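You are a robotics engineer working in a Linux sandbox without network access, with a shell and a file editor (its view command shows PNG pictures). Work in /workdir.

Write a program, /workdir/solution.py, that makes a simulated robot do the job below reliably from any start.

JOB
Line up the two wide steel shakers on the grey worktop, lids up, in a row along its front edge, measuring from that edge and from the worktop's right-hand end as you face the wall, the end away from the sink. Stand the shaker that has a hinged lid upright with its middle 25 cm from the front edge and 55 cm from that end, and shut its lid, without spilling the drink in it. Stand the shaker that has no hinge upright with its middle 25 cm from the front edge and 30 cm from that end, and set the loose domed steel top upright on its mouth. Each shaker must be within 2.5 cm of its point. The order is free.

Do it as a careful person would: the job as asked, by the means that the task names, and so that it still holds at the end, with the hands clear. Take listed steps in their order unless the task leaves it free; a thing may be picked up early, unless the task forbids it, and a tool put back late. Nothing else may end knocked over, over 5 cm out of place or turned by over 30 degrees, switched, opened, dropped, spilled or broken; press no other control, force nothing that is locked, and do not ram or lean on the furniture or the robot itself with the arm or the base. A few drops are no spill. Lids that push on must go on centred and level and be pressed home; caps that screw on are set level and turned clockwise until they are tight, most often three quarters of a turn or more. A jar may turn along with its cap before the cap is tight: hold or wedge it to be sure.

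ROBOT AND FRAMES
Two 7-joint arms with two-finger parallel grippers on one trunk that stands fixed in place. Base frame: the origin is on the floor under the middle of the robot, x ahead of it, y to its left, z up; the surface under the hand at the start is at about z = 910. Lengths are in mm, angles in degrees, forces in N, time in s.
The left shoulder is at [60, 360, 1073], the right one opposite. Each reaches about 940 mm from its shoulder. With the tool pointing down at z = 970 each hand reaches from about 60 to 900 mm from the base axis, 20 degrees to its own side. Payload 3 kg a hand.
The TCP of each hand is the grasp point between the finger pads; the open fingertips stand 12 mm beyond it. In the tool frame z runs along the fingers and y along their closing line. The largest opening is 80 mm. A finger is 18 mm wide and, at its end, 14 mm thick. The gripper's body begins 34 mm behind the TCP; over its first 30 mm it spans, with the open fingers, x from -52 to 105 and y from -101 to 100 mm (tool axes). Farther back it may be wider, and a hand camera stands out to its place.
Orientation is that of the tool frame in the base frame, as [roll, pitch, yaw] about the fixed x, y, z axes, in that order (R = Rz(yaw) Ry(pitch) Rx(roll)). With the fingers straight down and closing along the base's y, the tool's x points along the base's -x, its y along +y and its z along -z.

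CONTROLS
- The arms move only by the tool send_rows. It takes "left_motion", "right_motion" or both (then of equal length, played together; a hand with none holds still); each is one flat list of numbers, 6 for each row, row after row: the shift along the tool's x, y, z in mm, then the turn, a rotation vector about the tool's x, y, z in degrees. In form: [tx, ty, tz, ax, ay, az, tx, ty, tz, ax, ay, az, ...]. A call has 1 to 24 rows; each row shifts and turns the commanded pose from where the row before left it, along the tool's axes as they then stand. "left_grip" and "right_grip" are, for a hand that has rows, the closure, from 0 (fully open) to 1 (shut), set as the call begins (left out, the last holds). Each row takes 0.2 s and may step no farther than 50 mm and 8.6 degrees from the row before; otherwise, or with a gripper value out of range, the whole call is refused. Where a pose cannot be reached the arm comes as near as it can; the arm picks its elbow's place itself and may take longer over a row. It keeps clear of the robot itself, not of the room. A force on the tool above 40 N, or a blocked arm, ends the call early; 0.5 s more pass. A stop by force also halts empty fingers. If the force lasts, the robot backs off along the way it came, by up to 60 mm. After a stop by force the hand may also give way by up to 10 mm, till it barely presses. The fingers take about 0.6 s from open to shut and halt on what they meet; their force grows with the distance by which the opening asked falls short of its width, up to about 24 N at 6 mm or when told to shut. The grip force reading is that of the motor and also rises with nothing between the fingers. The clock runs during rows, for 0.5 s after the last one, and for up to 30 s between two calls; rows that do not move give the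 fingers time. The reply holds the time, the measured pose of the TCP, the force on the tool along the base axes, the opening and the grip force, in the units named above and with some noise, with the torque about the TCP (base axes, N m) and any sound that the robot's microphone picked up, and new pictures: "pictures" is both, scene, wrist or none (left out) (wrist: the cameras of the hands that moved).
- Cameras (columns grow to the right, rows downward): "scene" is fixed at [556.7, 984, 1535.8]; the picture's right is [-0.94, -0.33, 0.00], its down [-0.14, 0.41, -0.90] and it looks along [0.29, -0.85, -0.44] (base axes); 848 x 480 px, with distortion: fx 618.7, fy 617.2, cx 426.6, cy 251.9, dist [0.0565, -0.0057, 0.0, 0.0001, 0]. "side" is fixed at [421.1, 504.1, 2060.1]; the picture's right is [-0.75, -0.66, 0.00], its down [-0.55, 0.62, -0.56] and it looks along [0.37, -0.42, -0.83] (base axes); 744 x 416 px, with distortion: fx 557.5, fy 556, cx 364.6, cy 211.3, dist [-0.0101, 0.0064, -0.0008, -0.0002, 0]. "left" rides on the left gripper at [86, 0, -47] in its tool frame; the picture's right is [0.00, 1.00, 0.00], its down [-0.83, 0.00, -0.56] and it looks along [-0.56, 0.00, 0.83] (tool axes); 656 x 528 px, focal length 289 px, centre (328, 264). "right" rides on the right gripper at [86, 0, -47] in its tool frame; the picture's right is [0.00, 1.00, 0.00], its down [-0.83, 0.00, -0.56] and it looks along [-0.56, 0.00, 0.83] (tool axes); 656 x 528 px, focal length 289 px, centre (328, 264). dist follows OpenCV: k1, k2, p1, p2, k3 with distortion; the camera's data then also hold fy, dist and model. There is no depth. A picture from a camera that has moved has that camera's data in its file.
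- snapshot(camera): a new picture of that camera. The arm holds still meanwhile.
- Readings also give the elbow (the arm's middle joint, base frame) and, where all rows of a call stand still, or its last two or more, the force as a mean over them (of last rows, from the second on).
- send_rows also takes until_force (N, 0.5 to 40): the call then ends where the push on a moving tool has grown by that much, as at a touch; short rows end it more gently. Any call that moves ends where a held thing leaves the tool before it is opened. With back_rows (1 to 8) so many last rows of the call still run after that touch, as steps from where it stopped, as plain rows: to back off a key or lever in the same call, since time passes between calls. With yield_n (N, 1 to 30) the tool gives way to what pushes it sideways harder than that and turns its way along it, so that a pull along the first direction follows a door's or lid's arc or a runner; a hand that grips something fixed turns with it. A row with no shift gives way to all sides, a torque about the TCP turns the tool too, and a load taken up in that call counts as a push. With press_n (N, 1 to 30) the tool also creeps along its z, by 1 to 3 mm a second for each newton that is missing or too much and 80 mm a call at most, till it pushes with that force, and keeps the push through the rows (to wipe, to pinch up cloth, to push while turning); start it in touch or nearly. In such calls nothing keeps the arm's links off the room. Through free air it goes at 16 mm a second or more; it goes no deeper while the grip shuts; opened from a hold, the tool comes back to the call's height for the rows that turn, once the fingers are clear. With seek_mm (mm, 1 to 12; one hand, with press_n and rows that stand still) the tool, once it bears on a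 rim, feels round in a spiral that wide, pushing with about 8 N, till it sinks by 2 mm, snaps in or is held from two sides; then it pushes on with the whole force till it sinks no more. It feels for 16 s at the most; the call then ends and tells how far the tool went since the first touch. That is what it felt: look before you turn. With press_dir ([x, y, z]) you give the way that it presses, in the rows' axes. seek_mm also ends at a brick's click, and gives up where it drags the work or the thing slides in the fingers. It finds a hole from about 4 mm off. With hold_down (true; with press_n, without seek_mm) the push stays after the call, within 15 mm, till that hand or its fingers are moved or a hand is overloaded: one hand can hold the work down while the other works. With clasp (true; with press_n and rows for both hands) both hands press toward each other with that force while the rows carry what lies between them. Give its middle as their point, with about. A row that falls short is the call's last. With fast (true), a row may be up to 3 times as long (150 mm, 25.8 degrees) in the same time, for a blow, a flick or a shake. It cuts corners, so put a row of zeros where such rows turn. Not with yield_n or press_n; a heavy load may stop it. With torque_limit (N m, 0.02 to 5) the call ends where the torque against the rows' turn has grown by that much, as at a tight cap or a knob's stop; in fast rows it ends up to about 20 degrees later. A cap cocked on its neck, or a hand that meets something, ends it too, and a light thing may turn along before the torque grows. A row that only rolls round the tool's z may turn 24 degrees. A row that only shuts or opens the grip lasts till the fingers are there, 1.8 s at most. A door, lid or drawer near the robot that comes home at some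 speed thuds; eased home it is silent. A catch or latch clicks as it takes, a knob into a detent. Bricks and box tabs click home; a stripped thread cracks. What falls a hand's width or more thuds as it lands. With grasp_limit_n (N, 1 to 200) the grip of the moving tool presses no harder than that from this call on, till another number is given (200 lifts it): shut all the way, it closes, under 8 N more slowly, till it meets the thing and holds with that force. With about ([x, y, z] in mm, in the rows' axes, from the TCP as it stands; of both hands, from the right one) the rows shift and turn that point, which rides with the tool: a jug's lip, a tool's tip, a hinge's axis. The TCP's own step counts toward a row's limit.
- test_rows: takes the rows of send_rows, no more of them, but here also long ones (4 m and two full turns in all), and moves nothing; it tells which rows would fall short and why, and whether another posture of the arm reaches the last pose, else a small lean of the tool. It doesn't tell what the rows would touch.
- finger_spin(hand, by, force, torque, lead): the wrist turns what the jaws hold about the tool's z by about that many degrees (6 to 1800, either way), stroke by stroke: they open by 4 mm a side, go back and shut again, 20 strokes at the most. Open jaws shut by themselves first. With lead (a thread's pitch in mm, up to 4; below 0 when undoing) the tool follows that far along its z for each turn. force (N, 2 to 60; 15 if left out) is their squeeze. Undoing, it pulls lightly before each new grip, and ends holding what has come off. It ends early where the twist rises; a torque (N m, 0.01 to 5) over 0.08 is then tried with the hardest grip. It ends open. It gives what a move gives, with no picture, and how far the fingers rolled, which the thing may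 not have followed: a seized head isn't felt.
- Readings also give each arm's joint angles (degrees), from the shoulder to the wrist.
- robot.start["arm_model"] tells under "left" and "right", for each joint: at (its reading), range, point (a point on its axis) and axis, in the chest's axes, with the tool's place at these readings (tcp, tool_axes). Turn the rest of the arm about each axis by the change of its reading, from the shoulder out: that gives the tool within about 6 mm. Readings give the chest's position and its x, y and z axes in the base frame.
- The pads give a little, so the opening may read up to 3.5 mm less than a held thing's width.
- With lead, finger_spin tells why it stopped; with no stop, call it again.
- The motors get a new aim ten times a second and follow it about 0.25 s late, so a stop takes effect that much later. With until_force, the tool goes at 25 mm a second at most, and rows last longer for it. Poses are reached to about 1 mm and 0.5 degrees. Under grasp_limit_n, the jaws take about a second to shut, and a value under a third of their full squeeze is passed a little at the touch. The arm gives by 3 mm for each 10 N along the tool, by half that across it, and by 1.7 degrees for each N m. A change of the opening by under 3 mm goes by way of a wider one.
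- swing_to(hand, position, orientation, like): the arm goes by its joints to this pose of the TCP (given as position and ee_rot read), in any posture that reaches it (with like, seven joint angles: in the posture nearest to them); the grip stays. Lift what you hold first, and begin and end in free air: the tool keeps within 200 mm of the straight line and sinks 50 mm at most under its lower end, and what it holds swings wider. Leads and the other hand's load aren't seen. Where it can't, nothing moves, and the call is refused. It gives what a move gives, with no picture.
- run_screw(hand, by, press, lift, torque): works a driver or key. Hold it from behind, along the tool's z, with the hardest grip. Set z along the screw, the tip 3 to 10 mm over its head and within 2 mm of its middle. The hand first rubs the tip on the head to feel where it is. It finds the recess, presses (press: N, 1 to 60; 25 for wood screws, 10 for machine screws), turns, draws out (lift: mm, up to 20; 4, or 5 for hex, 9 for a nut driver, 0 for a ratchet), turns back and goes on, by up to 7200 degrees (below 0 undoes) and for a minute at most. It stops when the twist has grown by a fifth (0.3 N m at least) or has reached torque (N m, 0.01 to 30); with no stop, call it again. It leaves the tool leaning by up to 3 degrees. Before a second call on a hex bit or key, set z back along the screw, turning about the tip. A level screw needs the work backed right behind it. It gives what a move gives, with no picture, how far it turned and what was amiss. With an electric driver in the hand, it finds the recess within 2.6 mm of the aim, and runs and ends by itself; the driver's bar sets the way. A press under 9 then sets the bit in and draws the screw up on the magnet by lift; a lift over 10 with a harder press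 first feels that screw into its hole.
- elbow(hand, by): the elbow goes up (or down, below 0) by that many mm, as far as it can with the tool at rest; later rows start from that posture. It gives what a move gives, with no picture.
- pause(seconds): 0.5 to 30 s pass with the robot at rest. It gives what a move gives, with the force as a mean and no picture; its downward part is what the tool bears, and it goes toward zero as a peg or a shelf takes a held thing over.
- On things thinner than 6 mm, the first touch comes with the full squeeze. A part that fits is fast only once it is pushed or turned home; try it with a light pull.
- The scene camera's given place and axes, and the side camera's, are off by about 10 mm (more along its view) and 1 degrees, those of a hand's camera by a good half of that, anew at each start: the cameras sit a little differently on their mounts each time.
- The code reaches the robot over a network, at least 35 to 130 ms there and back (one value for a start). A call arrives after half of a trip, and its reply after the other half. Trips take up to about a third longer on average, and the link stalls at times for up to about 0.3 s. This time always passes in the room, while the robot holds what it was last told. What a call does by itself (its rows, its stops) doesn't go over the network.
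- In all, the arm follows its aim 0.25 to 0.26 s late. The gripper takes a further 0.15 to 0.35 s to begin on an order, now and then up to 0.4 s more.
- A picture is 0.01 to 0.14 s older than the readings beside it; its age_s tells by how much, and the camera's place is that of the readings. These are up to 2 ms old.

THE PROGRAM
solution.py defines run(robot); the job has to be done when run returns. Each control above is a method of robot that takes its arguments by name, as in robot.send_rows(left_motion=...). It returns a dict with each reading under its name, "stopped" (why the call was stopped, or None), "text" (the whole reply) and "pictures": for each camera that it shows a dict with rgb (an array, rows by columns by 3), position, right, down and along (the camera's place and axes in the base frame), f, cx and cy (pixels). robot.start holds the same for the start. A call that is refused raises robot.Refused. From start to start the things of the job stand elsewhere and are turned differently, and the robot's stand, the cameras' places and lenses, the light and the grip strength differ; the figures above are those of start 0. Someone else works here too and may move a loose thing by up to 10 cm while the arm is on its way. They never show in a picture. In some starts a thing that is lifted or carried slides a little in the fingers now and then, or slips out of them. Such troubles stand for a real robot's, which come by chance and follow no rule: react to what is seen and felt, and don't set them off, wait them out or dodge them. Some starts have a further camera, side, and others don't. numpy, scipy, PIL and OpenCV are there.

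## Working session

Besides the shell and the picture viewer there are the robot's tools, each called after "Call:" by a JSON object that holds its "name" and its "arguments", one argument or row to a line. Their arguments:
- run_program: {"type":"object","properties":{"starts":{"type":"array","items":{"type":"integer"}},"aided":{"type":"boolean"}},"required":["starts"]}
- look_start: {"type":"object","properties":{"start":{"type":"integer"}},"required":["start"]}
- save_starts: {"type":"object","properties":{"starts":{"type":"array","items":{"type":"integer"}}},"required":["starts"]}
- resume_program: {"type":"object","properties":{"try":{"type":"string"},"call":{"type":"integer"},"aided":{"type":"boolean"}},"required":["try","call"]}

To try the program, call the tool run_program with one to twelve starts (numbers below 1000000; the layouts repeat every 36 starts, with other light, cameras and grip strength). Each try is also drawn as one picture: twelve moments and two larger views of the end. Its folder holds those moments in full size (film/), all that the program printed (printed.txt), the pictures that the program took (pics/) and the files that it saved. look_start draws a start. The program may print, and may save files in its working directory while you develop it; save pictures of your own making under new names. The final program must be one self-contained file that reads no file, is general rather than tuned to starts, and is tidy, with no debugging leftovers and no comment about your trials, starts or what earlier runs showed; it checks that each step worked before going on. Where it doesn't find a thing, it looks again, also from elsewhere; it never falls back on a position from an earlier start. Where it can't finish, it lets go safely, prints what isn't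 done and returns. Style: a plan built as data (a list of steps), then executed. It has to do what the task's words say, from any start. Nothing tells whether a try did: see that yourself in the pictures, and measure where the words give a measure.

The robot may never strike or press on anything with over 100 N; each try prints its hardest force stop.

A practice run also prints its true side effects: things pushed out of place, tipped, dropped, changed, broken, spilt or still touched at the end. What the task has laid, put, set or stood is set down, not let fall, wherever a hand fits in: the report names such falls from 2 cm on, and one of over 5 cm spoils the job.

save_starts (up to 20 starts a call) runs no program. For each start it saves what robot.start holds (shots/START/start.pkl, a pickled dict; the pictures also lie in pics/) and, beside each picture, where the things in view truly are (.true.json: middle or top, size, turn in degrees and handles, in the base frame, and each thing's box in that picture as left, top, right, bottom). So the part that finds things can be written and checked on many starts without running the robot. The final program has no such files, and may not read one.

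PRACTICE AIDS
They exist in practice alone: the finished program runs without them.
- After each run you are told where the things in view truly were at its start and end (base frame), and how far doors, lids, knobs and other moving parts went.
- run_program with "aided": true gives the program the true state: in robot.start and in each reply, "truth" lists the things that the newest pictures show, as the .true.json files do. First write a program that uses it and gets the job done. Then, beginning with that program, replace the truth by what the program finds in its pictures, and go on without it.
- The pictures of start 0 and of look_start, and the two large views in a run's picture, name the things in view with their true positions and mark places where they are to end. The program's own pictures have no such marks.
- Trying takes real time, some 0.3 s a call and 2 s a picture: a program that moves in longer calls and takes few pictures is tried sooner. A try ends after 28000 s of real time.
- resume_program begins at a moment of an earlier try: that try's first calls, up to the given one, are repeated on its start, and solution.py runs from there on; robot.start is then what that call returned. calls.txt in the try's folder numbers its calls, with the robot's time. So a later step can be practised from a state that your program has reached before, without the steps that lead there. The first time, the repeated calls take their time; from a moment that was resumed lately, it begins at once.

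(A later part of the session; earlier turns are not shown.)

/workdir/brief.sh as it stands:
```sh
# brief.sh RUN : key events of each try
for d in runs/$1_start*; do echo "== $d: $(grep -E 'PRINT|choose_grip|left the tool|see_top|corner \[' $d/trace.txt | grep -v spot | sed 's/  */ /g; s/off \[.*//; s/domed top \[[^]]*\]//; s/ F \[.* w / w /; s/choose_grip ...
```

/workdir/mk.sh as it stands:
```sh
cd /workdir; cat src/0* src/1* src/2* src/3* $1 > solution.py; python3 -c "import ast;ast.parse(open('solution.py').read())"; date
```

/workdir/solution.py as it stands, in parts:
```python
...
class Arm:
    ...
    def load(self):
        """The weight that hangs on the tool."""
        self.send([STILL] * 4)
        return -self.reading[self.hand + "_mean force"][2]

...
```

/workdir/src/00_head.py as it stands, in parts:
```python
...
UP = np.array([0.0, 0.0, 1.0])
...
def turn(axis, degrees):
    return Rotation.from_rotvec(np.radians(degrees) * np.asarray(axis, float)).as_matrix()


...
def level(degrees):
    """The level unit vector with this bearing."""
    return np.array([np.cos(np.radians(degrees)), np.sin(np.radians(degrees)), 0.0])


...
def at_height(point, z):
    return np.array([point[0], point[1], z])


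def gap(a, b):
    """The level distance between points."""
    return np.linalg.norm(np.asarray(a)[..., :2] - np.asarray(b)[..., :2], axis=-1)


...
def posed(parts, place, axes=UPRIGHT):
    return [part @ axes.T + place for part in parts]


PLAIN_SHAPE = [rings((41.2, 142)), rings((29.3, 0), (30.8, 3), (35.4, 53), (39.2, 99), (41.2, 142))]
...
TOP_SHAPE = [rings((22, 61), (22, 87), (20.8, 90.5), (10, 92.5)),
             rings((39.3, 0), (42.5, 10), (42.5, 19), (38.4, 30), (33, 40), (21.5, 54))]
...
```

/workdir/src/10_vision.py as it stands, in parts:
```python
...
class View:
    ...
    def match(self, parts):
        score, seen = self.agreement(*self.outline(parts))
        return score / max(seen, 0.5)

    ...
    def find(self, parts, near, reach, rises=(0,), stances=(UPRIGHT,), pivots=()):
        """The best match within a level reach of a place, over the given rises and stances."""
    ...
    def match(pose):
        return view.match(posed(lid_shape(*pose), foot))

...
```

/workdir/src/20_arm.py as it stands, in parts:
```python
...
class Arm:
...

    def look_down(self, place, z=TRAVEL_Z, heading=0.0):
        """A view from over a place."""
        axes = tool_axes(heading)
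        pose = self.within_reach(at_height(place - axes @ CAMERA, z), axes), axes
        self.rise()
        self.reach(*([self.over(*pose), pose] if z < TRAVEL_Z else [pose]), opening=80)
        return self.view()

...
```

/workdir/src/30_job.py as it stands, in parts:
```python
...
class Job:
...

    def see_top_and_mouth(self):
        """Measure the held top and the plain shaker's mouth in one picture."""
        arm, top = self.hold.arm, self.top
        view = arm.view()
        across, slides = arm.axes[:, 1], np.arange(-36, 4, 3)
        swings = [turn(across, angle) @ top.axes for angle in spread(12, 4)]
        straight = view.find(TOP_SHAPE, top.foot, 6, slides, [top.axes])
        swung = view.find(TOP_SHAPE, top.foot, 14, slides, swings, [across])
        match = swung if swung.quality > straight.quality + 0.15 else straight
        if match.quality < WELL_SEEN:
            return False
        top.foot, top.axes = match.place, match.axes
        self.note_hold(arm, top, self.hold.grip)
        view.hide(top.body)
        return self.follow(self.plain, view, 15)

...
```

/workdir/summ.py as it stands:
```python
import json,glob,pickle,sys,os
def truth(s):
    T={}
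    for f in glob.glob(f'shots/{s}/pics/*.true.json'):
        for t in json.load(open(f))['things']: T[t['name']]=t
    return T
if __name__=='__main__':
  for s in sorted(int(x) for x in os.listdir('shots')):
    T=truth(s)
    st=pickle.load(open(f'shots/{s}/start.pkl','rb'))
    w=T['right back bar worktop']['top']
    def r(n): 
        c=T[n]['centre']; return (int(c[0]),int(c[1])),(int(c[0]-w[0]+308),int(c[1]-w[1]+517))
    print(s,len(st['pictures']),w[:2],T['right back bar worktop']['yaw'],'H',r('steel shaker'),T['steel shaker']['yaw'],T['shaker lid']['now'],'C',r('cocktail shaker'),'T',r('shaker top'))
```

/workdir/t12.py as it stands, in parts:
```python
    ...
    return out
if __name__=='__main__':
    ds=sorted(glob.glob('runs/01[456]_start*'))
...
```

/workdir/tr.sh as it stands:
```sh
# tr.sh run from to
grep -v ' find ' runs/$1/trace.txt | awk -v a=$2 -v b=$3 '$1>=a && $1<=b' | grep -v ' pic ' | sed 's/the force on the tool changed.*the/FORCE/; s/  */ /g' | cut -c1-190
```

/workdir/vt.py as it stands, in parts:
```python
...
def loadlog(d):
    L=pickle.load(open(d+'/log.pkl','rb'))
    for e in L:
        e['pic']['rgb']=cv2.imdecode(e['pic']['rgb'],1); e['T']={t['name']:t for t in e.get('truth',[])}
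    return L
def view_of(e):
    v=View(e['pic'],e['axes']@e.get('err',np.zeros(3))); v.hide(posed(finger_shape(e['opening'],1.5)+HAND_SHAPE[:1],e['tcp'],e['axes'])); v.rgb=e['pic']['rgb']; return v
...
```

```bash
cd /workdir && cp solution.py old/solution_017.py && sh mk.sh dev/wrap.py && python3 - <<'E'
import pickle
s=pickle.load(open('shots/0/start.pkl','rb'))
m=s['arm_model']['right']; print(m['range'],m['at']); print(s.keys())
E
```

```text
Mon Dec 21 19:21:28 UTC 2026
[[-164.0, 164.0], [-99.0, 99.0], [-164.0, 164.0], [6.0, 174.0], [-164.0, 164.0], [-33.0, 179.0], [-209.0, 119.0]] [5.58, -5.26, 4.0, 88.83, 0.37, 96.42, 9.6]
dict_keys(['stopped', 'text', 't', 'left_position', 'left_ee_rot', 'left_wrist_force', 'left_ft_torque', 'left_gripper_width', 'left_gripper_force', 'left_joint angles', 'left_elbow', 'right_position', 'right_ee_rot', 'right_wrist_force', 'right_ft_torque', 'right_gripper_width', 'right_gripper_force', 'right_joint angles', 'right_elbow', 'chest position', 'chest axes', 'pictures', 'arm_model'])
```

Call:
{"name": "run_program", "arguments": {
  "starts": [205,208,210],
  "aided": true
}}

```text
start 205: the program ran to its end; ended at 202 s after 88 calls; force stops 0; side effects: none; picture: runs/018_start205/film.png
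truly, at the start (base frame, mm): steel shaker middle [890.0, 200.0, 993.0], turned 0.0 degrees; right back bar worktop top [838.0, 17.0, 910.0], turned -90.0 degrees; shaker lid middle [890.0, 271.0, 1122.0], turned to 115.2 degrees (shut 0.0, open 120.0); cocktail shaker middle [767.0, -68.0, 981.0], turned -148.0 degrees; shaker top middle [776.0, -321.0, 956.0], turned 171.0 degrees
truly, at the end (base frame, mm): steel shaker middle [780.0, 47.0, 993.0], turned -4.0 degrees; right back bar worktop top [838.0, 17.0, 910.0], turned -90.0 degrees; shaker lid middle [780.0, 45.0, 1080.0], turned to -0.0 degrees (shut 0.0, open 120.0); cocktail shaker middle [781.0, -199.0, 981.0], turned -144.0 degrees; shaker top middle [781.0, -200.0, 1088.0], turned 171.0 degrees
truly, parts that move: shaker lid turns from 0 (shut) to 120 (open) degrees: 115.2 at the start, -0 to 115.7 on the way, -0 at the end; spray bottle trigger turns from 0 (shut) to 20 (open) degrees: -0 at the start, -0 to -0 on the way, -0 at the end

start 208: the program ran to its end; ended at 326 s after 158 calls; force stops 0; side effects: none; picture: runs/018_start208/film.png
truly, at the start (base frame, mm): steel shaker middle [854.0, 200.0, 993.0], turned 0.0 degrees; right back bar worktop top [838.0, 17.0, 910.0], turned -90.0 degrees; shaker lid middle [854.0, 271.0, 1122.0], turned to 115.2 degrees (shut 0.0, open 120.0); cocktail shaker middle [761.0, -62.0, 981.0], turned 124.0 degrees; shaker top middle [734.0, -350.0, 956.0], turned 0.0 degrees; dry gin bottle middle [971.0, 334.0, 1564.0], turned -102.0 degrees
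truly, at the end (base frame, mm): steel shaker middle [781.0, 51.0, 993.0], turned -3.0 degrees; right back bar worktop top [838.0, 17.0, 910.0], turned -90.0 degrees; shaker lid middle [781.0, 50.0, 1080.0], turned to -0.0 degrees (shut 0.0, open 120.0); cocktail shaker middle [780.0, -196.0, 981.0], turned 131.0 degrees; shaker top middle [780.0, -196.0, 1088.0], turned 0.0 degrees
truly, parts that move: shaker lid turns from 0 (shut) to 120 (open) degrees: 115.2 at the start, -0 to 118.3 on the way, -0 at the end; spray bottle trigger turns from 0 (shut) to 20 (open) degrees: -0 at the start, -0 to -0 on the way, -0 at the end
stand the plain shaker on its point: the plain shaker is no longer under the hand

start 210: the program ran to its end; ended at 457 s after 230 calls; force stops 0; side effects: cocktail shaker lid was dropped, not set down; picture: runs/018_start210/film.png
truly, at the start (base frame, mm): steel shaker middle [930.0, 157.0, 993.0], turned 14.0 degrees; right back bar worktop top [888.0, -33.0, 910.0], turned -90.0 degrees; shaker lid middle [913.0, 226.0, 1122.0], turned to 115.2 degrees (shut 0.0, open 120.0); cocktail shaker middle [795.0, -138.0, 981.0], turned 175.0 degrees; shaker top middle [814.0, -361.0, 956.0], turned -97.0 degrees
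truly, at the end (base frame, mm): steel shaker middle [829.0, 2.0, 993.0], turned 8.0 degrees; right back bar worktop top [888.0, -33.0, 910.0], turned -90.0 degrees; shaker lid middle [830.0, 0.0, 1080.0], turned to -0.0 degrees (shut 0.0, open 120.0); cocktail shaker middle [829.0, -251.0, 981.0], turned 175.0 degrees; shaker top middle [745.0, -222.0, 944.0], turned 27.0 degrees
truly, parts that move: shaker lid turns from 0 (shut) to 120 (open) degrees: 115.2 at the start, -0 to 119.7 on the way, -0 at the end; spray bottle trigger turns from 0 (shut) to 20 (open) degrees: -0 at the start, -0 to -0 on the way, -0 at the end
set the domed top on the plain shaker: the fingers don't hold the domed top
set the domed top on the plain shaker: the domed top is no longer under the hand
set the domed top on the plain shaker: the fingers don't hold the domed top
set the domed top on the plain shaker: the fingers don't hold the domed top
set the domed top on the plain shaker: the right hand was stopped in row 11 (right hand): the force on the tool changed by as much as was asked; the commanded pose now lies on the row's line, as far along as the tool got
set the domed top on the plain shaker: the fingers don't hold the domed top
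set the domed top on the plain shaker: the fingers don't hold the domed top
set the domed top on the plain shaker: the fingers don't hold the domed top
set the domed top on the plain shaker: the fingers don't hold the domed top
set the domed top on the plain shaker: the right hand was stopped in row 11 (right hand): the force on the tool changed by as much as was asked; the commanded pose now lies on the row's line, as far along as the tool got
have the domed top out of the plain shaker's way: the domed top is not where it was
Not done: find the domed top
Not done: have the domed top out of the plain shaker's way
Not done: set the domed top on the plain shaker
```

```bash
cd /workdir && sh brief.sh 018 | cut -c1-1500; grep -n PRINT runs/018_start210/trace.txt | cut -c1-120
```

```text
== runs/018_start205:  23.9 K  523.7 -498.6 0.79 -0.5| 36.9 K  528. -502. 0.76 0.0| 60.0 G 12 27 | 98.7 G 16 48 | 154.7 G 20 34 | 174.3 TM True  slant 0.1 |
== runs/018_start208:  23.8 K  530.4 -497.4 0.78 0.5| 36.7 K  528. -498. 0.75 0.0| 59.2 G 12 27 | 86.1 G 12 27 | 112.6 G 12 27 | 124.0 PRINT stand the plain shaker on its point: the plain shaker is no longer under the hand| 127.7 G 7 27 | 163.2 G 22 41 | 197.4 G 22 41 | 225.3 G 22 34 | 277.6 G 0 34 | 297.9 TM True  slant 0.0 |
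== runs/018_start210:  24.0 K  578.8 -549. 0.78 0.5| 37.3 K  578. -550. 0.75 0.0| 61.4 G 8 27 | 99.2 G 8 62 | 157.2 G 20 34 | 175.6 move r 16 [814.5, -362.2, 1131.1] [180. -34. 20.] w 0.0 stopped in row 9 (right hand): the held thing l| 179.6 PRINT set the domed top on the plain shaker: the fingers don't hold the domed top| 182.5 G 20 34 | 193.2 PRINT set the domed top on the plain shaker: the domed top is no longer under the hand| 199.9 G 0 34 | 219.3 move r 16 [743.2, -301.6, 1161.4] [-180. -34. -0.] w 0.0 stopped in row 15 (right hand): the held thing| 223.0 PRINT set the domed top on the plain shaker: the fingers don't hold the domed top| 226.8 G 0 34 | 245.2 move r 16 [725.9, -361.5, 1162.4] [-180. -34. -0.] w 0.0 stopped in row 12 (right hand): the held thing| 248.9 PRINT set the domed top on the plain shaker: the fingers don't hold the domed top| 255.1 G 0 34 | 269.0 PRINT set the domed top on the plain shaker: the right hand was stopped in row 11 (right hand): the for| 272.3 G 0 34 | 289.1 PRINT set the domed top on the plain shaker: the fingers don't hold the domed top| 290.3 G 0 34 | 307.1 PRINT set the domed top on the plain shaker: the fingers don't hold the domed top| 308.2 G 0 34 | 324.3 PRINT set the domed top on the plain shaker: the fingers don't hold the domed top| 325.4 G 0 34 | 341.5 PRINT set the domed top on the plain shaker: the fingers don't hold the domed top| 342.7 G 0 34 | 354.7 PRINT set the domed top on the plain shaker: the right hand was stopped
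120: 179.6 PRINT set the domed top on the plain shaker: the fingers don't hold the domed top
135: 193.2 PRINT set the domed top on the plain shaker: the domed top is no longer under the hand
160: 223.0 PRINT set the domed top on the plain shaker: the fingers don't hold the domed top
184: 248.9 PRINT set the domed top on the plain shaker: the fingers don't hold the domed top
208: 269.0 PRINT set the domed top on the plain shaker: the right hand was stopped in row 11 (right hand): the force on 
228: 289.1 PRINT set the domed top on the plain shaker: the fingers don't hold the domed top
247: 307.1 PRINT set the domed top on the plain shaker: the fingers don't hold the domed top
266: 324.3 PRINT set the domed top on the plain shaker: the fingers don't hold the domed top
285: 341.5 PRINT set the domed top on the plain shaker: the fingers don't hold the domed top
301: 354.7 PRINT set the domed top on the plain shaker: the right hand was stopped in row 11 (right hand): the force on 
329: 362.7 PRINT have the domed top out of the plain shaker's way: the domed top is not where it was
393: 456.9 PRINT Not done: find the domed top
394: 456.9 PRINT Not done: have the domed top out of the plain shaker's way
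395: 456.9 PRINT Not done: set the domed top on the plain shaker
```

View /workdir/runs/018_start210/film.png

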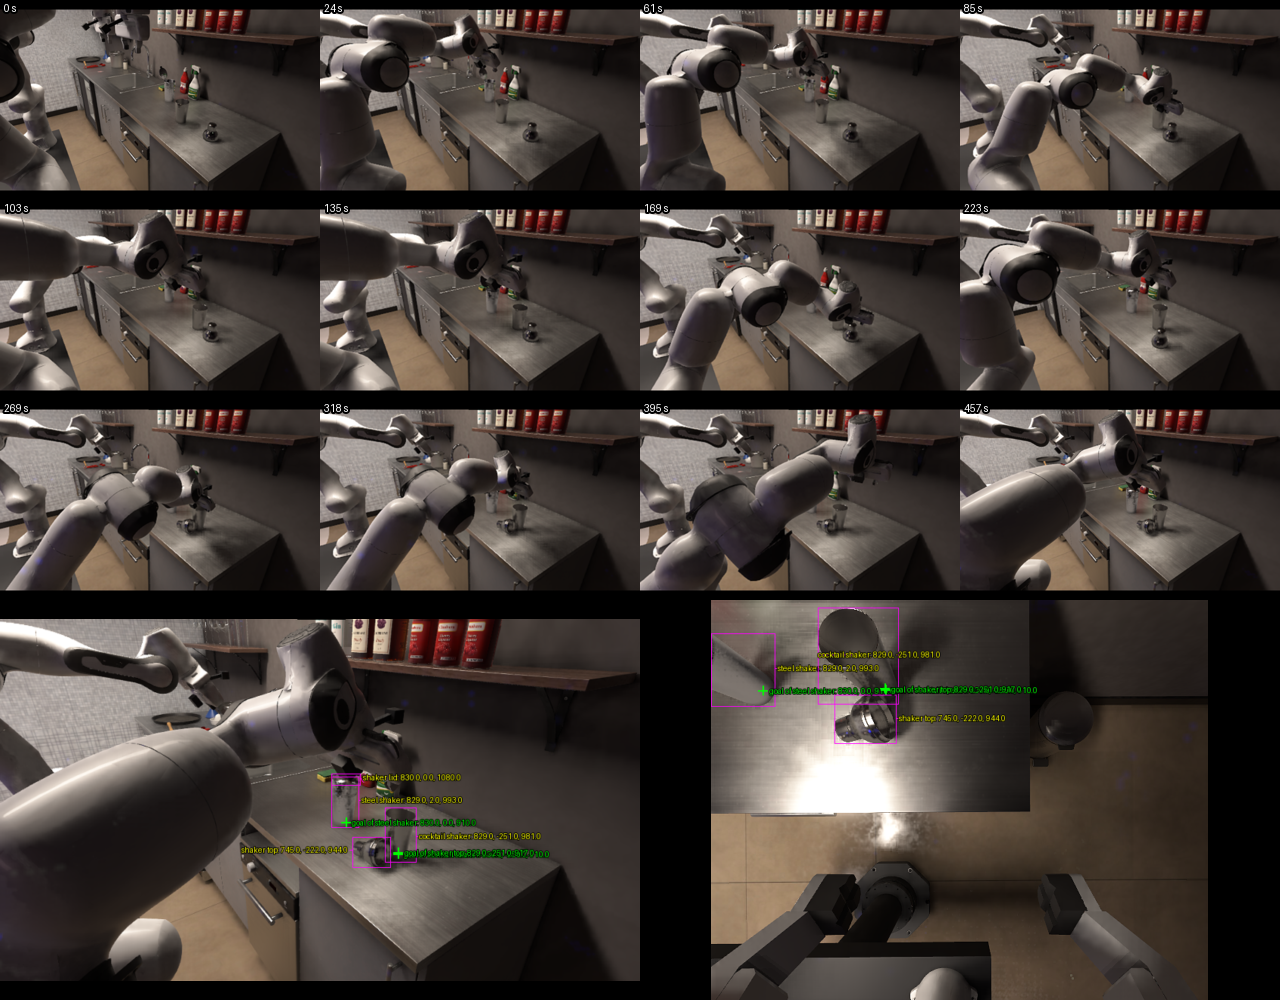

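```bash
cd /workdir && grep -v ' pic ' runs/018_start210/trace.txt | awk '$1>=157 && $1<=290' | sed 's/the force on the tool changed.*the/FORCE/; s/  */ /g' | cut -c1-230
```

```text
 157.2 move l 13 [560.0, 399.1, 1269.6] [180. -34. 0.] F [-0.8, 0.4, -0.1] T [0.01, -0.03, -0.04] w 79.9 
 157.2 choose_grip head 20 tilt 34 off [ 0. 0. 75.]
 160.2 move r 8 [811.9, -360.2, 1219.6] [-180. -34. 20.] F [-0.2, 0.0, 0.3] T [-0.02, 0.01, 0.01] w 79.9 
 168.7 move r 9 [812.9, -359.4, 1026.7] [-180. -34. 20.] F [-0.2, 0.5, -0.3] T [0.0, -0.01, 0.02] w 79.9 
 168.7 find reach 8 q 0.77 [ 814.5 -360.6 910. ] slant 0.0
 168.7 follow True domed top [ 814.5 -360.6 910. ] slant 0.0 ERR [0.5 0.4 0.2] true tilt 0
 171.3 move r 6 [815.2, -360.8, 985.4] [-180. -34. 20.] F [0.2, -0.6, -0.6] T [0.0, 0.0, 0.03] w 79.9 
 173.3 set_opening r 5 [814.9, -360.6, 985.0] [180. -34. 20.] F [-0.5, 0.2, -0.9] T [0.0, 0.0, 0.03] w 46.2 
 175.6 move r 16 [814.5, -362.2, 1131.1] [180. -34. 20.] F [-0.2, -0.8, -0.6] T [0.06, -0.02, 0.05] w 0.0 stopped in row 9 (right hand): the held thing left the tool; the commanded pose is now the 
 178.0 set_opening r 5 [814.0, -361.2, 1131.5] [180. -34. 20.] F [-0.1, -0.5, 0.2] T [0.02, -0.03, -0.02] w 80.1 
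 179.6 move r 5 [814.0, -361.3, 1220.4] [180. -34. 20.] F [0.0, -0.1, 0.7] T [-0.01, 0.03, 0.0] w 80.1 
 179.6 PRINT set the domed top on the plain shaker: the fingers don't hold the domed top
 180.9 move r 4 [769.5, -362.8, 1219.9] [180. -34. -0.] F [-0.4, 0.9, 0.0] T [0.04, 0.03, 0.01] w 80.1 
 180.9 find reach 20 q 0.73 [ 824.4 -372.1 910. ] slant 0.0
 180.9 follow True domed top [ 824.4 -372.1 910. ] slant 0.0 ERR [-0.6 0.9 0.2] true tilt 0
 182.5 move r 4 [783.2, -249.8, 1218.5] [-180. -34. 0.] F [0.1, 0.3, -0.5] T [0.03, 0.01, 0.0] w 80.1 
 182.5 find reach 20 q 0.80 [ 828.8 -249.9 910. ] slant 0.0
 182.5 follow True plain shaker [ 828.8 -249.9 910. ] slant 0.0 ERR [-0.2 1.1 0. ] true tilt 0
 182.5 choose_grip head 20 tilt 34 off [ 0. 0. 75.]
 184.7 move r 5 [823.6, -371.5, 1220.7] [180. -34. 20.] F [0.2, 0.3, 0.3] T [0.0, 0.02, -0.01] w 80.1 
 193.2 move r 9 [825.2, -371.8, 1027.3] [-180. -34. 20.] F [-0.5, -0.3, 0.5] T [-0.03, 0.01, 0.0] w 80.1 
 193.2 find reach 8 q 0.25 [ 814.3 -370.5 910. ] slant 0.0
 193.2 follow False domed top [ 824.4 -372.1 910. ] slant 0.0 ERR [52.4 -1.1 0.2] true tilt 0
 193.2 PRINT set the domed top on the plain shaker: the domed top is no longer under the hand
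 196.1 move r 10 [824.5, -371.9, 1220.1] [-180. -34. 20.] F [0.7, 1.1, -0.6] T [0.0, 0.01, -0.02] w 80.1 
 197.5 move r 4 [779.6, -372.4, 1220.6] [180. -34. 0.] F [0.1, 0.9, 0.4] T [-0.01, 0.0, -0.02] w 80.1 
 197.5 find reach 20 q 0.12 [ 846.8 -369.1 910. ] slant 0.0
 197.5 follow False domed top [ 824.4 -372.1 910. ] slant 0.0 ERR [52.4 -1.1 0.2] true tilt 0
 197.5 find reach 130 q 0.67 [ 771.9 -369.6 910. ] slant 0.0
 197.5 find reach 10 q 0.21 [ 825.4 -252.1 1042. ] slant 0.0
 197.5 find reach 10 q 0.48 [ 827.4 -250. 1031.7] slant 18.3
 197.5 follow True domed top [ 771.9 -369.6 910. ] slant 0.0 ERR [-0.1 1.4 0.2] true tilt 0
 199.9 move r 5 [783.3, -250.0, 1219.1] [-180. -34. 0.] F [-0.2, -0.5, 0.0] T [0.03, 0.02, 0.0] w 80.1 
 199.9 find reach 20 q 0.81 [ 829.1 -251.1 910. ] slant 0.0
 199.9 follow True plain shaker [ 829.1 -251.1 910. ] slant 0.0 ERR [ 0.1 -0.1 0. ] true tilt 0
 199.9 choose_grip head 0 tilt 34 off [ 0. 0. 75.]
 202.2 move r 5 [772.0, -370.0, 1220.2] [-180. -34. 0.] F [-0.8, 0.0, 0.4] T [0.03, -0.03, 0.02] w 80.1 
 210.8 move r 9 [772.0, -369.6, 1025.9] [-180. -34. 0.] F [-0.6, 0.2, 0.1] T [0.0, 0.0, 0.01] w 80.1 
 210.8 find reach 8 q 0.77 [ 772.1 -370.3 910. ] slant 0.0
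 210.8 follow True domed top [ 772.1 -370.3 910. ] slant 0.0 ERR [0.1 0.7 0.2] true tilt 0
 213.4 move r 6 [772.2, -369.9, 985.1] [-180. -34. 0.] F [0.8, 0.2, -0.3] T [0.02, 0.04, -0.04] w 80.1 
 215.7 set_opening r 5 [772.1, -370.1, 985.2] [-180. -34. 0.] F [-0.2, 0.4, 2.7] T [0.03, 0.0, -0.01] w 45.2 
 219.3 move r 16 [743.2, -301.6, 1161.4] [-180. -34. -0.] F [-0.8, 1.2, 1.0] T [-0.07, -0.04, -0.04] w 0.0 stopped in row 15 (right hand): the held thing left the tool; the commanded pose is now th ['thud']
 221.7 set_opening r 5 [743.4, -303.5, 1160.6] [-180. -34. -0.] F [-0.5, -0.3, -0.9] T [0.0, -0.01, -0.01] w 79.5 
 223.0 move r 4 [742.4, -303.4, 1219.8] [-180. -34. -0.] F [0.6, -0.7, 0.6] T [0.03, 0.0, -0.03] w 79.5 
 223.0 PRINT set the domed top on the plain shaker: the fingers don't hold the domed top
 224.3 move r 3 [699.8, -302.9, 1219.7] [-180. -34. 0.] F [0.0, -0.8, 0.1] T [0.0, 0.01, 0.03] w 79.5 
 224.3 find reach 20 q 0.07 [ 764.7 -292.2 910. ] slant 0.0
 224.3 follow False domed top [ 743.3 -301.9 910. ] slant 0.0 ERR [18.3 62.1 0.2] true tilt 0
 224.3 find reach 130 q 0.84 [ 723.8 -362.7 910. ] slant 0.0
 224.3 find reach 10 q 0.28 [ 830.4 -250.2 1042. ] slant 0.0
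 224.3 find reach 10 q 0.41 [ 816.7 -255.6 1055.1] slant 16.9
 224.3 follow True domed top [ 723.8 -362.7 910. ] slant 0.0 ERR [-1.2 1.3 0.2] true tilt 0
 226.8 move r 4 [783.4, -250.8, 1220.3] [180. -34. -0.] F [-0.7, 0.2, 0.1] T [0.0, -0.04, -0.04] w 79.5 
 226.8 find reach 20 q 0.75 [ 828.4 -249.8 910. ] slant 0.0
 226.8 follow True plain shaker [ 828.4 -249.8 910. ] slant 0.0 ERR [-0.6 1.2 0. ] true tilt 0
 226.8 choose_grip head 0 tilt 34 off [ 0. 0. 75.]
 229.2 move r 5 [723.8, -362.2, 1219.3] [180. -34. -0.] F [-0.1, -0.7, 0.4] T [-0.01, 0.02, 0.01] w 79.5 
 237.7 move r 9 [723.8, -362.8, 1026.3] [180. -34. 0.] F [0.2, -0.5, -1.0] T [-0.02, -0.05, -0.02] w 79.5 
 237.7 find reach 8 q 0.73 [ 724.7 -364.1 910. ] slant 0.0
 237.7 follow True domed top [ 724.7 -364.1 910. ] slant 0.0 ERR [-0.3 -0.1 0.2] true tilt 0
 240.3 move r 6 [724.8, -364.3, 985.3] [180. -34. 0.] F [-0.2, 0.9, -0.2] T [0.03, -0.02, 0.0] w 79.5 
 242.3 set_opening r 5 [724.8, -364.4, 985.3] [180. -34. 0.] F [-0.6, 0.5, -0.1] T [-0.02, -0.04, 0.01] w 45.7 
 245.2 move r 16 [725.9, -361.5, 1162.4] [-180. -34. -0.] F [0.8, 0.4, 0.5] T [-0.03, 0.02, -0.04] w 0.0 stopped in row 12 (right hand): the held thing left the tool; the commanded pose is now th ['thud']
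 247.6 set_opening r 5 [725.8, -362.1, 1162.6] [-180. -34. -0.] F [-0.3, 0.8, -0.1] T [0.01, 0.02, 0.03] w 79.6 
 248.9 move r 4 [725.5, -361.9, 1219.4] [-180. -34. -0.] F [-1.3, 1.0, 0.3] T [0.0, -0.01, 0.01] w 79.6 
 248.9 PRINT set the domed top on the plain shaker: the fingers don't hold the domed top
 250.1 move r 3 [681.3, -361.3, 1221.2] [-180. -34. -0.] F [-0.2, 0.5, -0.9] T [0.01, 0.0, 0.01] w 79.6 
 250.1 find reach 20 q 0.04 [ 743.8 -340.4 910. ] slant 0.0
 250.1 follow False domed top [ 725.4 -360.7 910. ] slant 0.0 ERR [ -19.6 -138.7 12.2] true tilt 104
 250.1 find reach 130 q 0.28 [ 749.9 -239.6 910. ] slant 0.0
 250.1 follow False domed top [ 725.4 -360.7 910. ] slant 0.0 ERR [ -19.6 -138.7 12.2] true tilt 104
 255.1 move r 5 [684.2, -379.2, 1268.9] [180. -34. 25.] F [0.2, -0.2, 0.2] T [-0.04, 0.0, -0.04] w 79.6 
 255.1 find reach 20 q 0.03 [ 743.4 -337.3 910. ] slant 0.0
 255.1 follow False domed top [ 725.4 -360.7 910. ] slant 0.0 ERR [ -19.6 -138.7 12.2] true tilt 104
 255.1 find reach 180 q 0.43 [ 752.2 -246. 910. ] slant 0.0
 255.1 find reach 10 q 0.19 [ 825.2 -251.4 1042. ] slant 0.0
 255.1 find reach 10 q 0.49 [ 826.3 -253.1 1036.6] slant 16.3
 255.1 follow True domed top [ 826.3 -253.1 1036.6] slant 16.3 ERR [ 70.9 -38.8 137. ] true tilt 104
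 255.1 choose_grip head 0 tilt 34 off [-16.9 -12.5 72. ]
 259.1 move r 6 [810.0, -266.4, 1219.6] [180. -34. -0.] F [0.0, -0.5, 0.6] T [-0.02, -0.02, 0.0] w 79.6 
 262.5 move r 4 [809.3, -265.9, 1152.7] [180. -34. 0.] F [-0.1, 0.2, -0.1] T [0.0, 0.01, 0.0] w 79.6 
 262.5 find reach 8 q 0.52 [ 834.6 -255.7 910. ] slant 0.0
 262.5 find reach 10 q 0.38 [ 836. -256.8 1042. ] slant 0.0
 262.5 find reach 10 q 0.49 [ 831.7 -260.9 1053.1] slant 5.8
 262.5 follow True domed top [ 834.6 -255.7 910. ] slant 0.0 ERR [ 89.6 -33.7 12.2] true tilt 104
 269.0 move r 19 [817.8, -267.2, 1067.0] [-180. -34. -0.] F [0.2, -0.6, 1.0] T [0.0, 0.01, -0.02] w 79.5 stopped in row 11 (right hand): FORCE 
 269.0 PRINT set the domed top on the plain shaker: the right hand was stopped in row 11 (right hand): FORCE tool got
 271.2 move r 8 [818.1, -268.2, 1219.9] [180. -34. -0.] F [0.1, -0.5, 0.2] T [0.02, -0.01, -0.01] w 79.6 
 272.3 move r 2 [790.4, -255.8, 1219.9] [180. -34. 0.] F [0.3, -0.1, -0.3] T [0.02, 0.0, 0.02] w 79.6 
 272.3 find reach 20 q 0.44 [ 827.5 -250.4 910. ] slant 0.0
 272.3 find reach 10 q 0.42 [ 824.8 -249.3 1042. ] slant 0.0
 272.3 find reach 10 q 0.62 [ 827.7 -252.8 1029.7] slant 6.9
 272.3 follow True domed top [ 827.7 -252.8 1029.7] slant 6.9 ERR [ 85.5 -26. 131.6] true tilt 104
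 272.3 choose_grip head 0 tilt 34 off [ 4.5 7.8 74.5]
 275.2 move r 3 [830.6, -244.9, 1219.9] [-180. -34. -1.] F [-0.3, 0.5, 0.0] T [0.02, 0.01, 0.02] w 79.6 
 278.9 move r 4 [833.0, -245.1, 1145.0] [180. -34. 0.] F [0.1, -0.1, 0.3] T [0.04, 0.01, 0.04] w 79.6 
 278.9 find reach 8 q 0.42 [ 840. -250.6 910. ] slant 0.0
 278.9 find reach 10 q 0.23 [ 824.4 -243.4 1042. ] slant 0.0
 278.9 find reach 10 q 0.44 [ 823.9 -250.4 1054.3] slant 19.2
 278.9 follow True domed top [ 823.9 -250.4 1054.3] slant 19.2 ERR [ 94.1 -28.3 154. ] true tilt 104
 282.6 move r 4 [828.1, -242.2, 1129.7] [-180. -34. 0.] F [0.2, -1.4, -0.1] T [0.0, -0.02, 0.0] w 79.6 
 285.2 set_opening r 5 [828.1, -242.3, 1129.7] [-180. -34. 0.] F [0.3, -0.6, 0.3] T [0.04, -0.03, 0.01] w 0.0 
 287.3 set_opening r 5 [828.1, -242.3, 1129.7] [-180. -34. 0.] F [0.2, -0.7, 0.8] T [0.02, -0.01, -0.01] w 80.0 
 289.1 move r 6 [828.3, -241.7, 1220.9] [-180. -34. 0.] F [-0.2, -0.5, -1.0] T [0.0, 0.0, 0.03] w 80.0 
 289.1 PRINT set the domed top on the plain shaker: the fingers don't hold the domed top
```

```bash
cd /workdir && grep -v ' pic ' runs/018_start210/trace.txt | awk '$1>=289' | grep -E 'follow|stopped|spot' | sed 's/the force on the tool changed.*the/FORCE/; s/  */ /g' | cut -c1-170 | tail -22; echo; for d in runs/01[2-8]_start*; do [ -f $d/trace.txt ] && echo "$d left:$(grep -c 'held thing left' $d/trace.txt) grips:$(grep -c choose_grip $d/trace.txt) TM:$(grep see_top $d/trace.txt | sed 's/.*domed top \[ *[-0-9.]* *[-0-9.]* *\([0-9.]*\) *\].*/\1/' | tr '\n' ' ')"; done | awk '{printf "%s; ", $0} END {print ""}' | sed 's/runs.//g'
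```

```text
 290.3 follow True domed top [ 828.9 -252.8 1029.9] slant 6.9 ERR [ 85.5 -25.5 131.8] true tilt 104
 296.3 follow True domed top [ 825. -247.7 1052.8] slant 17.5 ERR [ 93.9 -26.9 152.9] true tilt 104
 308.2 follow True domed top [ 829.3 -253.2 1030.5] slant 8.0 ERR [ 83.7 -24.8 132.3] true tilt 104
 314.4 follow True domed top [ 823.7 -247.1 1053.3] slant 17.5 ERR [ 92.6 -26.1 153.4] true tilt 104
 325.4 follow True domed top [ 828.4 -252.4 1029.8] slant 6.9 ERR [ 87.1 -26.3 131.7] true tilt 104
 332.1 follow True domed top [ 825.6 -247.8 1052.4] slant 18.1 ERR [ 95. -26.9 152.4] true tilt 104
 342.7 follow True domed top [ 829. -253.2 1029.7] slant 8.1 ERR [ 84.7 -24.7 131.4] true tilt 104
 349.0 follow True domed top [ 839.6 -250.1 910. ] slant 0.0 ERR [ 94.6 -28.1 12.2] true tilt 104
 354.7 move r 19 [840.6, -239.7, 1066.7] [180. -34. 0.] F [0.0, -1.1, 1.6] T [-0.05, 0.01, 0.02] w 79.9 stopped in row 11 (right hand): FORCE 
 354.7 PRINT set the domed top on the plain shaker: the right hand was stopped in row 11 (right hand): FORCE tool got
 358.0 follow True domed top [ 828. -253.3 1029.7] slant 8.4 ERR [ 85.7 -25.1 131.5] true tilt 104
 360.2 follow False domed top [ 828. -253.3 1029.7] slant 8.4 ERR [ 85.7 -25.1 131.5] true tilt 104
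 360.2 follow False domed top [ 828. -253.3 1029.7] slant 8.4 ERR [ 85.7 -25.1 131.5] true tilt 104
 362.7 follow False domed top [ 828. -253.3 1029.7] slant 8.4 ERR [ 85.7 -25.1 131.5] true tilt 104
 362.7 follow False domed top [ 828. -253.3 1029.7] slant 8.4 ERR [ 85.7 -25.1 131.5] true tilt 104
 376.5 spot domed top None corner [ 578. -550. 910.] 0.75 0.0
 397.3 spot domed top None corner [ 578. -550. 910.] 0.75 0.0
 415.6 spot domed top None corner [ 578. -550. 910.] 0.75 0.0
 437.7 spot domed top None corner [ 578. -550. 910.] 0.75 0.0
 446.5 follow True plain shaker [ 829.3 -250.7 910. ] slant 0.0 ERR [0.3 0.3 0. ] true tilt 0
 452.3 follow True hinged shaker [830.1 1.7 910. ] slant 0.0 ERR [ 1.1 -0.3 -0.5] true tilt 0 lid [100. 0.] true -0.0
 452.3 follow_lid True hinged shaker [830.1 1.7 910. ] slant 0.0 ERR [ 1.1 -0.3 -0.5] true tilt 0 lid [100. 0.] true -0.0 True

012_start1 left:0 grips:11 TM:1058.7 1059.3 1060.2 1059.6 1058.5 1059.5 1058.5 1059. 1058.2 1058.8 1059. 1058.4 1059.7 1058.7 1059.3 1059.3 1059.4 1059.3 ; 012_start16 left:0 grips:2 TM:; 012_start19 left:0 grips:3 TM:1060.1 ; 012_start30 left:0 grips:5 TM:1058.3 1058.9 1059. ; 012_start4 left:1 grips:5 TM:1058.6 1059. ; 012_start40 left:0 grips:4 TM:1058.1 ; 012_start41 left:0 grips:3 TM:1060.6 ; 012_start5 left:0 grips:10 TM:1058.9 1058.5 1058.2 1059.5 1058. 1059. 1058.6 1058. 1059. 1058.7 ; 014_start16 left:0 grips:3 TM:1059.8 ; 014_start28 left:0 grips:3 TM:1060.3 ; 014_start4 left:0 grips:3 TM:1060. 1057.9 1059.4 ; 014_start40 left:0 grips:4 TM:1059.1 ; 014_start5 left:0 grips:3 TM:1058.9 ; 014_start52 left:0 grips:3 TM:1060.3 ; 015_start110 left:0 grips:3 TM:1059. ; 015_start111 left:0 grips:4 TM:1057.7 ; 015_start114 left:0 grips:3 TM:1058. ; 015_start115 left:0 grips:3 TM:1059.2 ; 015_start117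 left:0 grips:3 TM:1057.5 ; 015_start118 left:0 grips:4 TM:1060.5 ; 015_start119 left:0 grips:4 TM:1060.3 1058.2 ; 015_start122 left:0 grips:3 TM:1058.3 ; 015_start123 left:0 grips:3 TM:1059.3 ; 015_start125 left:0 grips:3 TM:1057.8 ; 015_start126 left:0 grips:3 TM:1060.5 ; 015_start128 left:0 grips:5 TM:1059.3 ; 016_start129 left:0 grips:4 TM:1089.6 ; 016_start130 left:0 grips:3 TM:1086.5 ; 016_start131 left:0 grips:3 TM:1087.9 ; 016_start132 left:0 grips:3 TM:1085.6 ; 016_start133 left:0 grips:3 TM:1087.8 ; 016_start134 left:0 grips:3 TM:1088.1 ; 016_start135 left:0 grips:3 TM:1088.1 ; 016_start137 left:0 grips:3 TM:1087.3 ; 016_start139 left:0 grips:3 TM:1085.9 ; 016_start140 left:0 grips:3 TM:1082.7 ; 016_start141 left:0 grips:3 TM:1087.4 ; 016_start142 left:0 grips:4 TM:1087. ; 018_start205 left:0 grips:3 TM:1086.6 ; 018_start208 left:0 grips:8 TM:1087.2 ; 018_start210 left:3 grips:12 TM:; 
```

```bash
cd /workdir && nproc && cat > t13.py <<'E'
from vt import *
import sys
from multiprocessing import Pool
slants = [turn(level(way), angle) for angle in (6, 12, 18) for way in range(0, 360, 30)]
def capq(v,m): return v.match(posed(TOP_SHAPE[:1],m.place,m.axes))
def one(d):
    L=loadlog(d); out=[]
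    for i,e in enumerate(L):
        T=e['T']
        if e['hand']!='right' or 'cocktail shaker' not in T or e['tag']=='see_top_and_mouth' or e['t']<45: continue
        v=view_of(e); c=at_height(T['cocktail shaker']['centre'],910); seat=c+132*UP
        t=T.get('shaker top'); up=t and t['centre'][2]>1050
        if gap(e['tcp'],c)<260:
            for nm,m in (('seated',v.find(TOP_SHAPE,seat,10)),('askew',v.find(TOP_SHAPE,seat,10,(0,5,10),slants,np.eye(3)[:2]))):
                out.append((nm+(' true' if up else ' false'),m.quality,capq(v,m),d[5:],e['t'],e['tag']))
        if t and not up and not t['tilt'] and gap(e['tcp'],t['centre'])<90:
            m=v.find(TOP_SHAPE,at_height(t['centre'],910),10); out.append(('table true',m.quality,capq(v,m),d[5:],e['t'],e['tag']))
    return out
if __name__=='__main__':
    ds=sorted(glob.glob('runs/01[4568]_start*'))
    with Pool(4) as p: R=sum(p.map(one,ds),[])
    pickle.dump(R,open('/tmp/r13.pkl','wb'))
    for k in sorted({r[0] for r in R}):
        A=np.array([r[1:3] for r in R if r[0]==k])
        print(k,len(A),'all',np.percentile(A[:,0],[0,5,50,95,100]),'cap',np.percentile(A[:,1],[0,5,50,95,100]),'min',np.percentile(A.min(1),[0,5,50,95,100]))
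E
time python3 t13.py
```

```text
2
askew false 233 all [-0.01  0.    0.44  0.65  0.69] cap [-0.06  0.    0.37  0.54  0.83] min [-0.06 -0.    0.36  0.53  0.57]
askew true 64 all [0.57 0.59 0.66 0.71 0.73] cap [0.48 0.5  0.63 0.75 0.76] min [0.48 0.5  0.6  0.66 0.67]
seated false 233 all [-0.01  0.    0.33  0.45  0.49] cap [-0.1  -0.06  0.01  0.53  0.57] min [-0.1  -0.06  0.01  0.44  0.49]
seated true 64 all [0.56 0.61 0.66 0.71 0.73] cap [0.45 0.48 0.62 0.76 0.77] min [0.45 0.48 0.6  0.67 0.69]
table true 108 all [0.62 0.65 0.71 0.77 0.84] cap [0.52 0.57 0.67 0.76 0.8 ] min [0.52 0.57 0.67 0.75 0.8 ]
real	2m30.354s
user	4m16.038s
sys	0m4.550s
```

```bash
cd /workdir && cat > t14.py <<'E'
from vt import *
import sys
from multiprocessing import Pool
R0={(r[3],r[4],r[0].split()[0]):r for r in pickle.load(open('/tmp/r13.pkl','rb'))}
def one(d):
    L=loadlog(d); out=[]
    for i,e in enumerate(L):
        k=(d[5:],e['t'],'askew')
        if k not in R0: continue
        T=e['T']; v=view_of(e); c=at_height(T['cocktail shaker']['centre'],910)
        q=max(R0[k][1],R0[k[:2]+('seated',)][1])
        off=(v.eye-c)
        out.append((R0[k][0].split()[1],q,v.find(PLAIN_SHAPE[:1],c,6).quality,v.find(PLAIN_SHAPE,c,6).quality,gap(v.eye,c),off[2],d[5:],e['t'],e['tag']))
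    return out
if __name__=='__main__':
    ds=sorted(glob.glob('runs/01[4568]_start*'))
    with Pool(2) as p: R=sum(p.map(one,ds),[])
    pickle.dump(R,open('/tmp/r14.pkl','wb'))
    for k in('true','false'):
      for lo,hi in((0,60),(60,130),(130,400)):
        for tag in ('look_down','take'):
          A=np.array([r[1:4] for r in R if r[0]==k and lo<=r[4]<hi and r[8]==tag and r[1]>0.4])
          if len(A): print(k,lo,hi,tag,len(A),'T',np.percentile(A[:,0],[0,50,100]),'rim',np.percentile(A[:,1],[0,50,100]),'T-rim',np.percentile(A[:,0]-A[:,1],[0,5,50,95,100]),'T-body',np.percentile(A[:,0]-A[:,2],[0,5,50,95,100]))
E
time python3 t14.py
```

```text
true 0 60 look_down 32 T [0.67 0.69 0.73] rim [0.75 0.84 0.88] T-rim [-0.21 -0.16 -0.14 -0.09 -0.07] T-body [-0.21 -0.16 -0.14 -0.09 -0.07]
true 60 130 look_down 32 T [0.59 0.64 0.69] rim [0.47 0.54 0.62] T-rim [0.04 0.05 0.1  0.15 0.19] T-body [0.11 0.13 0.18 0.25 0.27]
false 0 60 look_down 82 T [0.54 0.63 0.69] rim [0.71 0.79 0.88] T-rim [-0.24 -0.21 -0.16 -0.12 -0.1 ] T-body [-0.24 -0.21 -0.16 -0.12 -0.1 ]
false 0 60 take 5 T [0.44 0.47 0.49] rim [0.74 0.77 0.81] T-rim [-0.32 -0.31 -0.3  -0.29 -0.29] T-body [-0.32 -0.31 -0.3  -0.29 -0.29]
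false 60 130 look_down 18 T [0.4  0.46 0.59] rim [0.74 0.82 0.89] T-rim [-0.47 -0.46 -0.36 -0.25 -0.21] T-body [-0.42 -0.41 -0.33 -0.21 -0.2 ]
false 60 130 take 22 T [0.4  0.42 0.46] rim [0.63 0.88 0.93] T-rim [-0.53 -0.51 -0.45 -0.28 -0.23] T-body [-0.47 -0.46 -0.39 -0.3  -0.28]
false 130 400 look_down 27 T [0.41 0.45 0.54] rim [0.74 0.81 0.88] T-rim [-0.47 -0.42 -0.35 -0.28 -0.27] T-body [-0.43 -0.4  -0.33 -0.26 -0.18]
real	0m11.934s
user	0m18.646s
sys	0m1.058s
```

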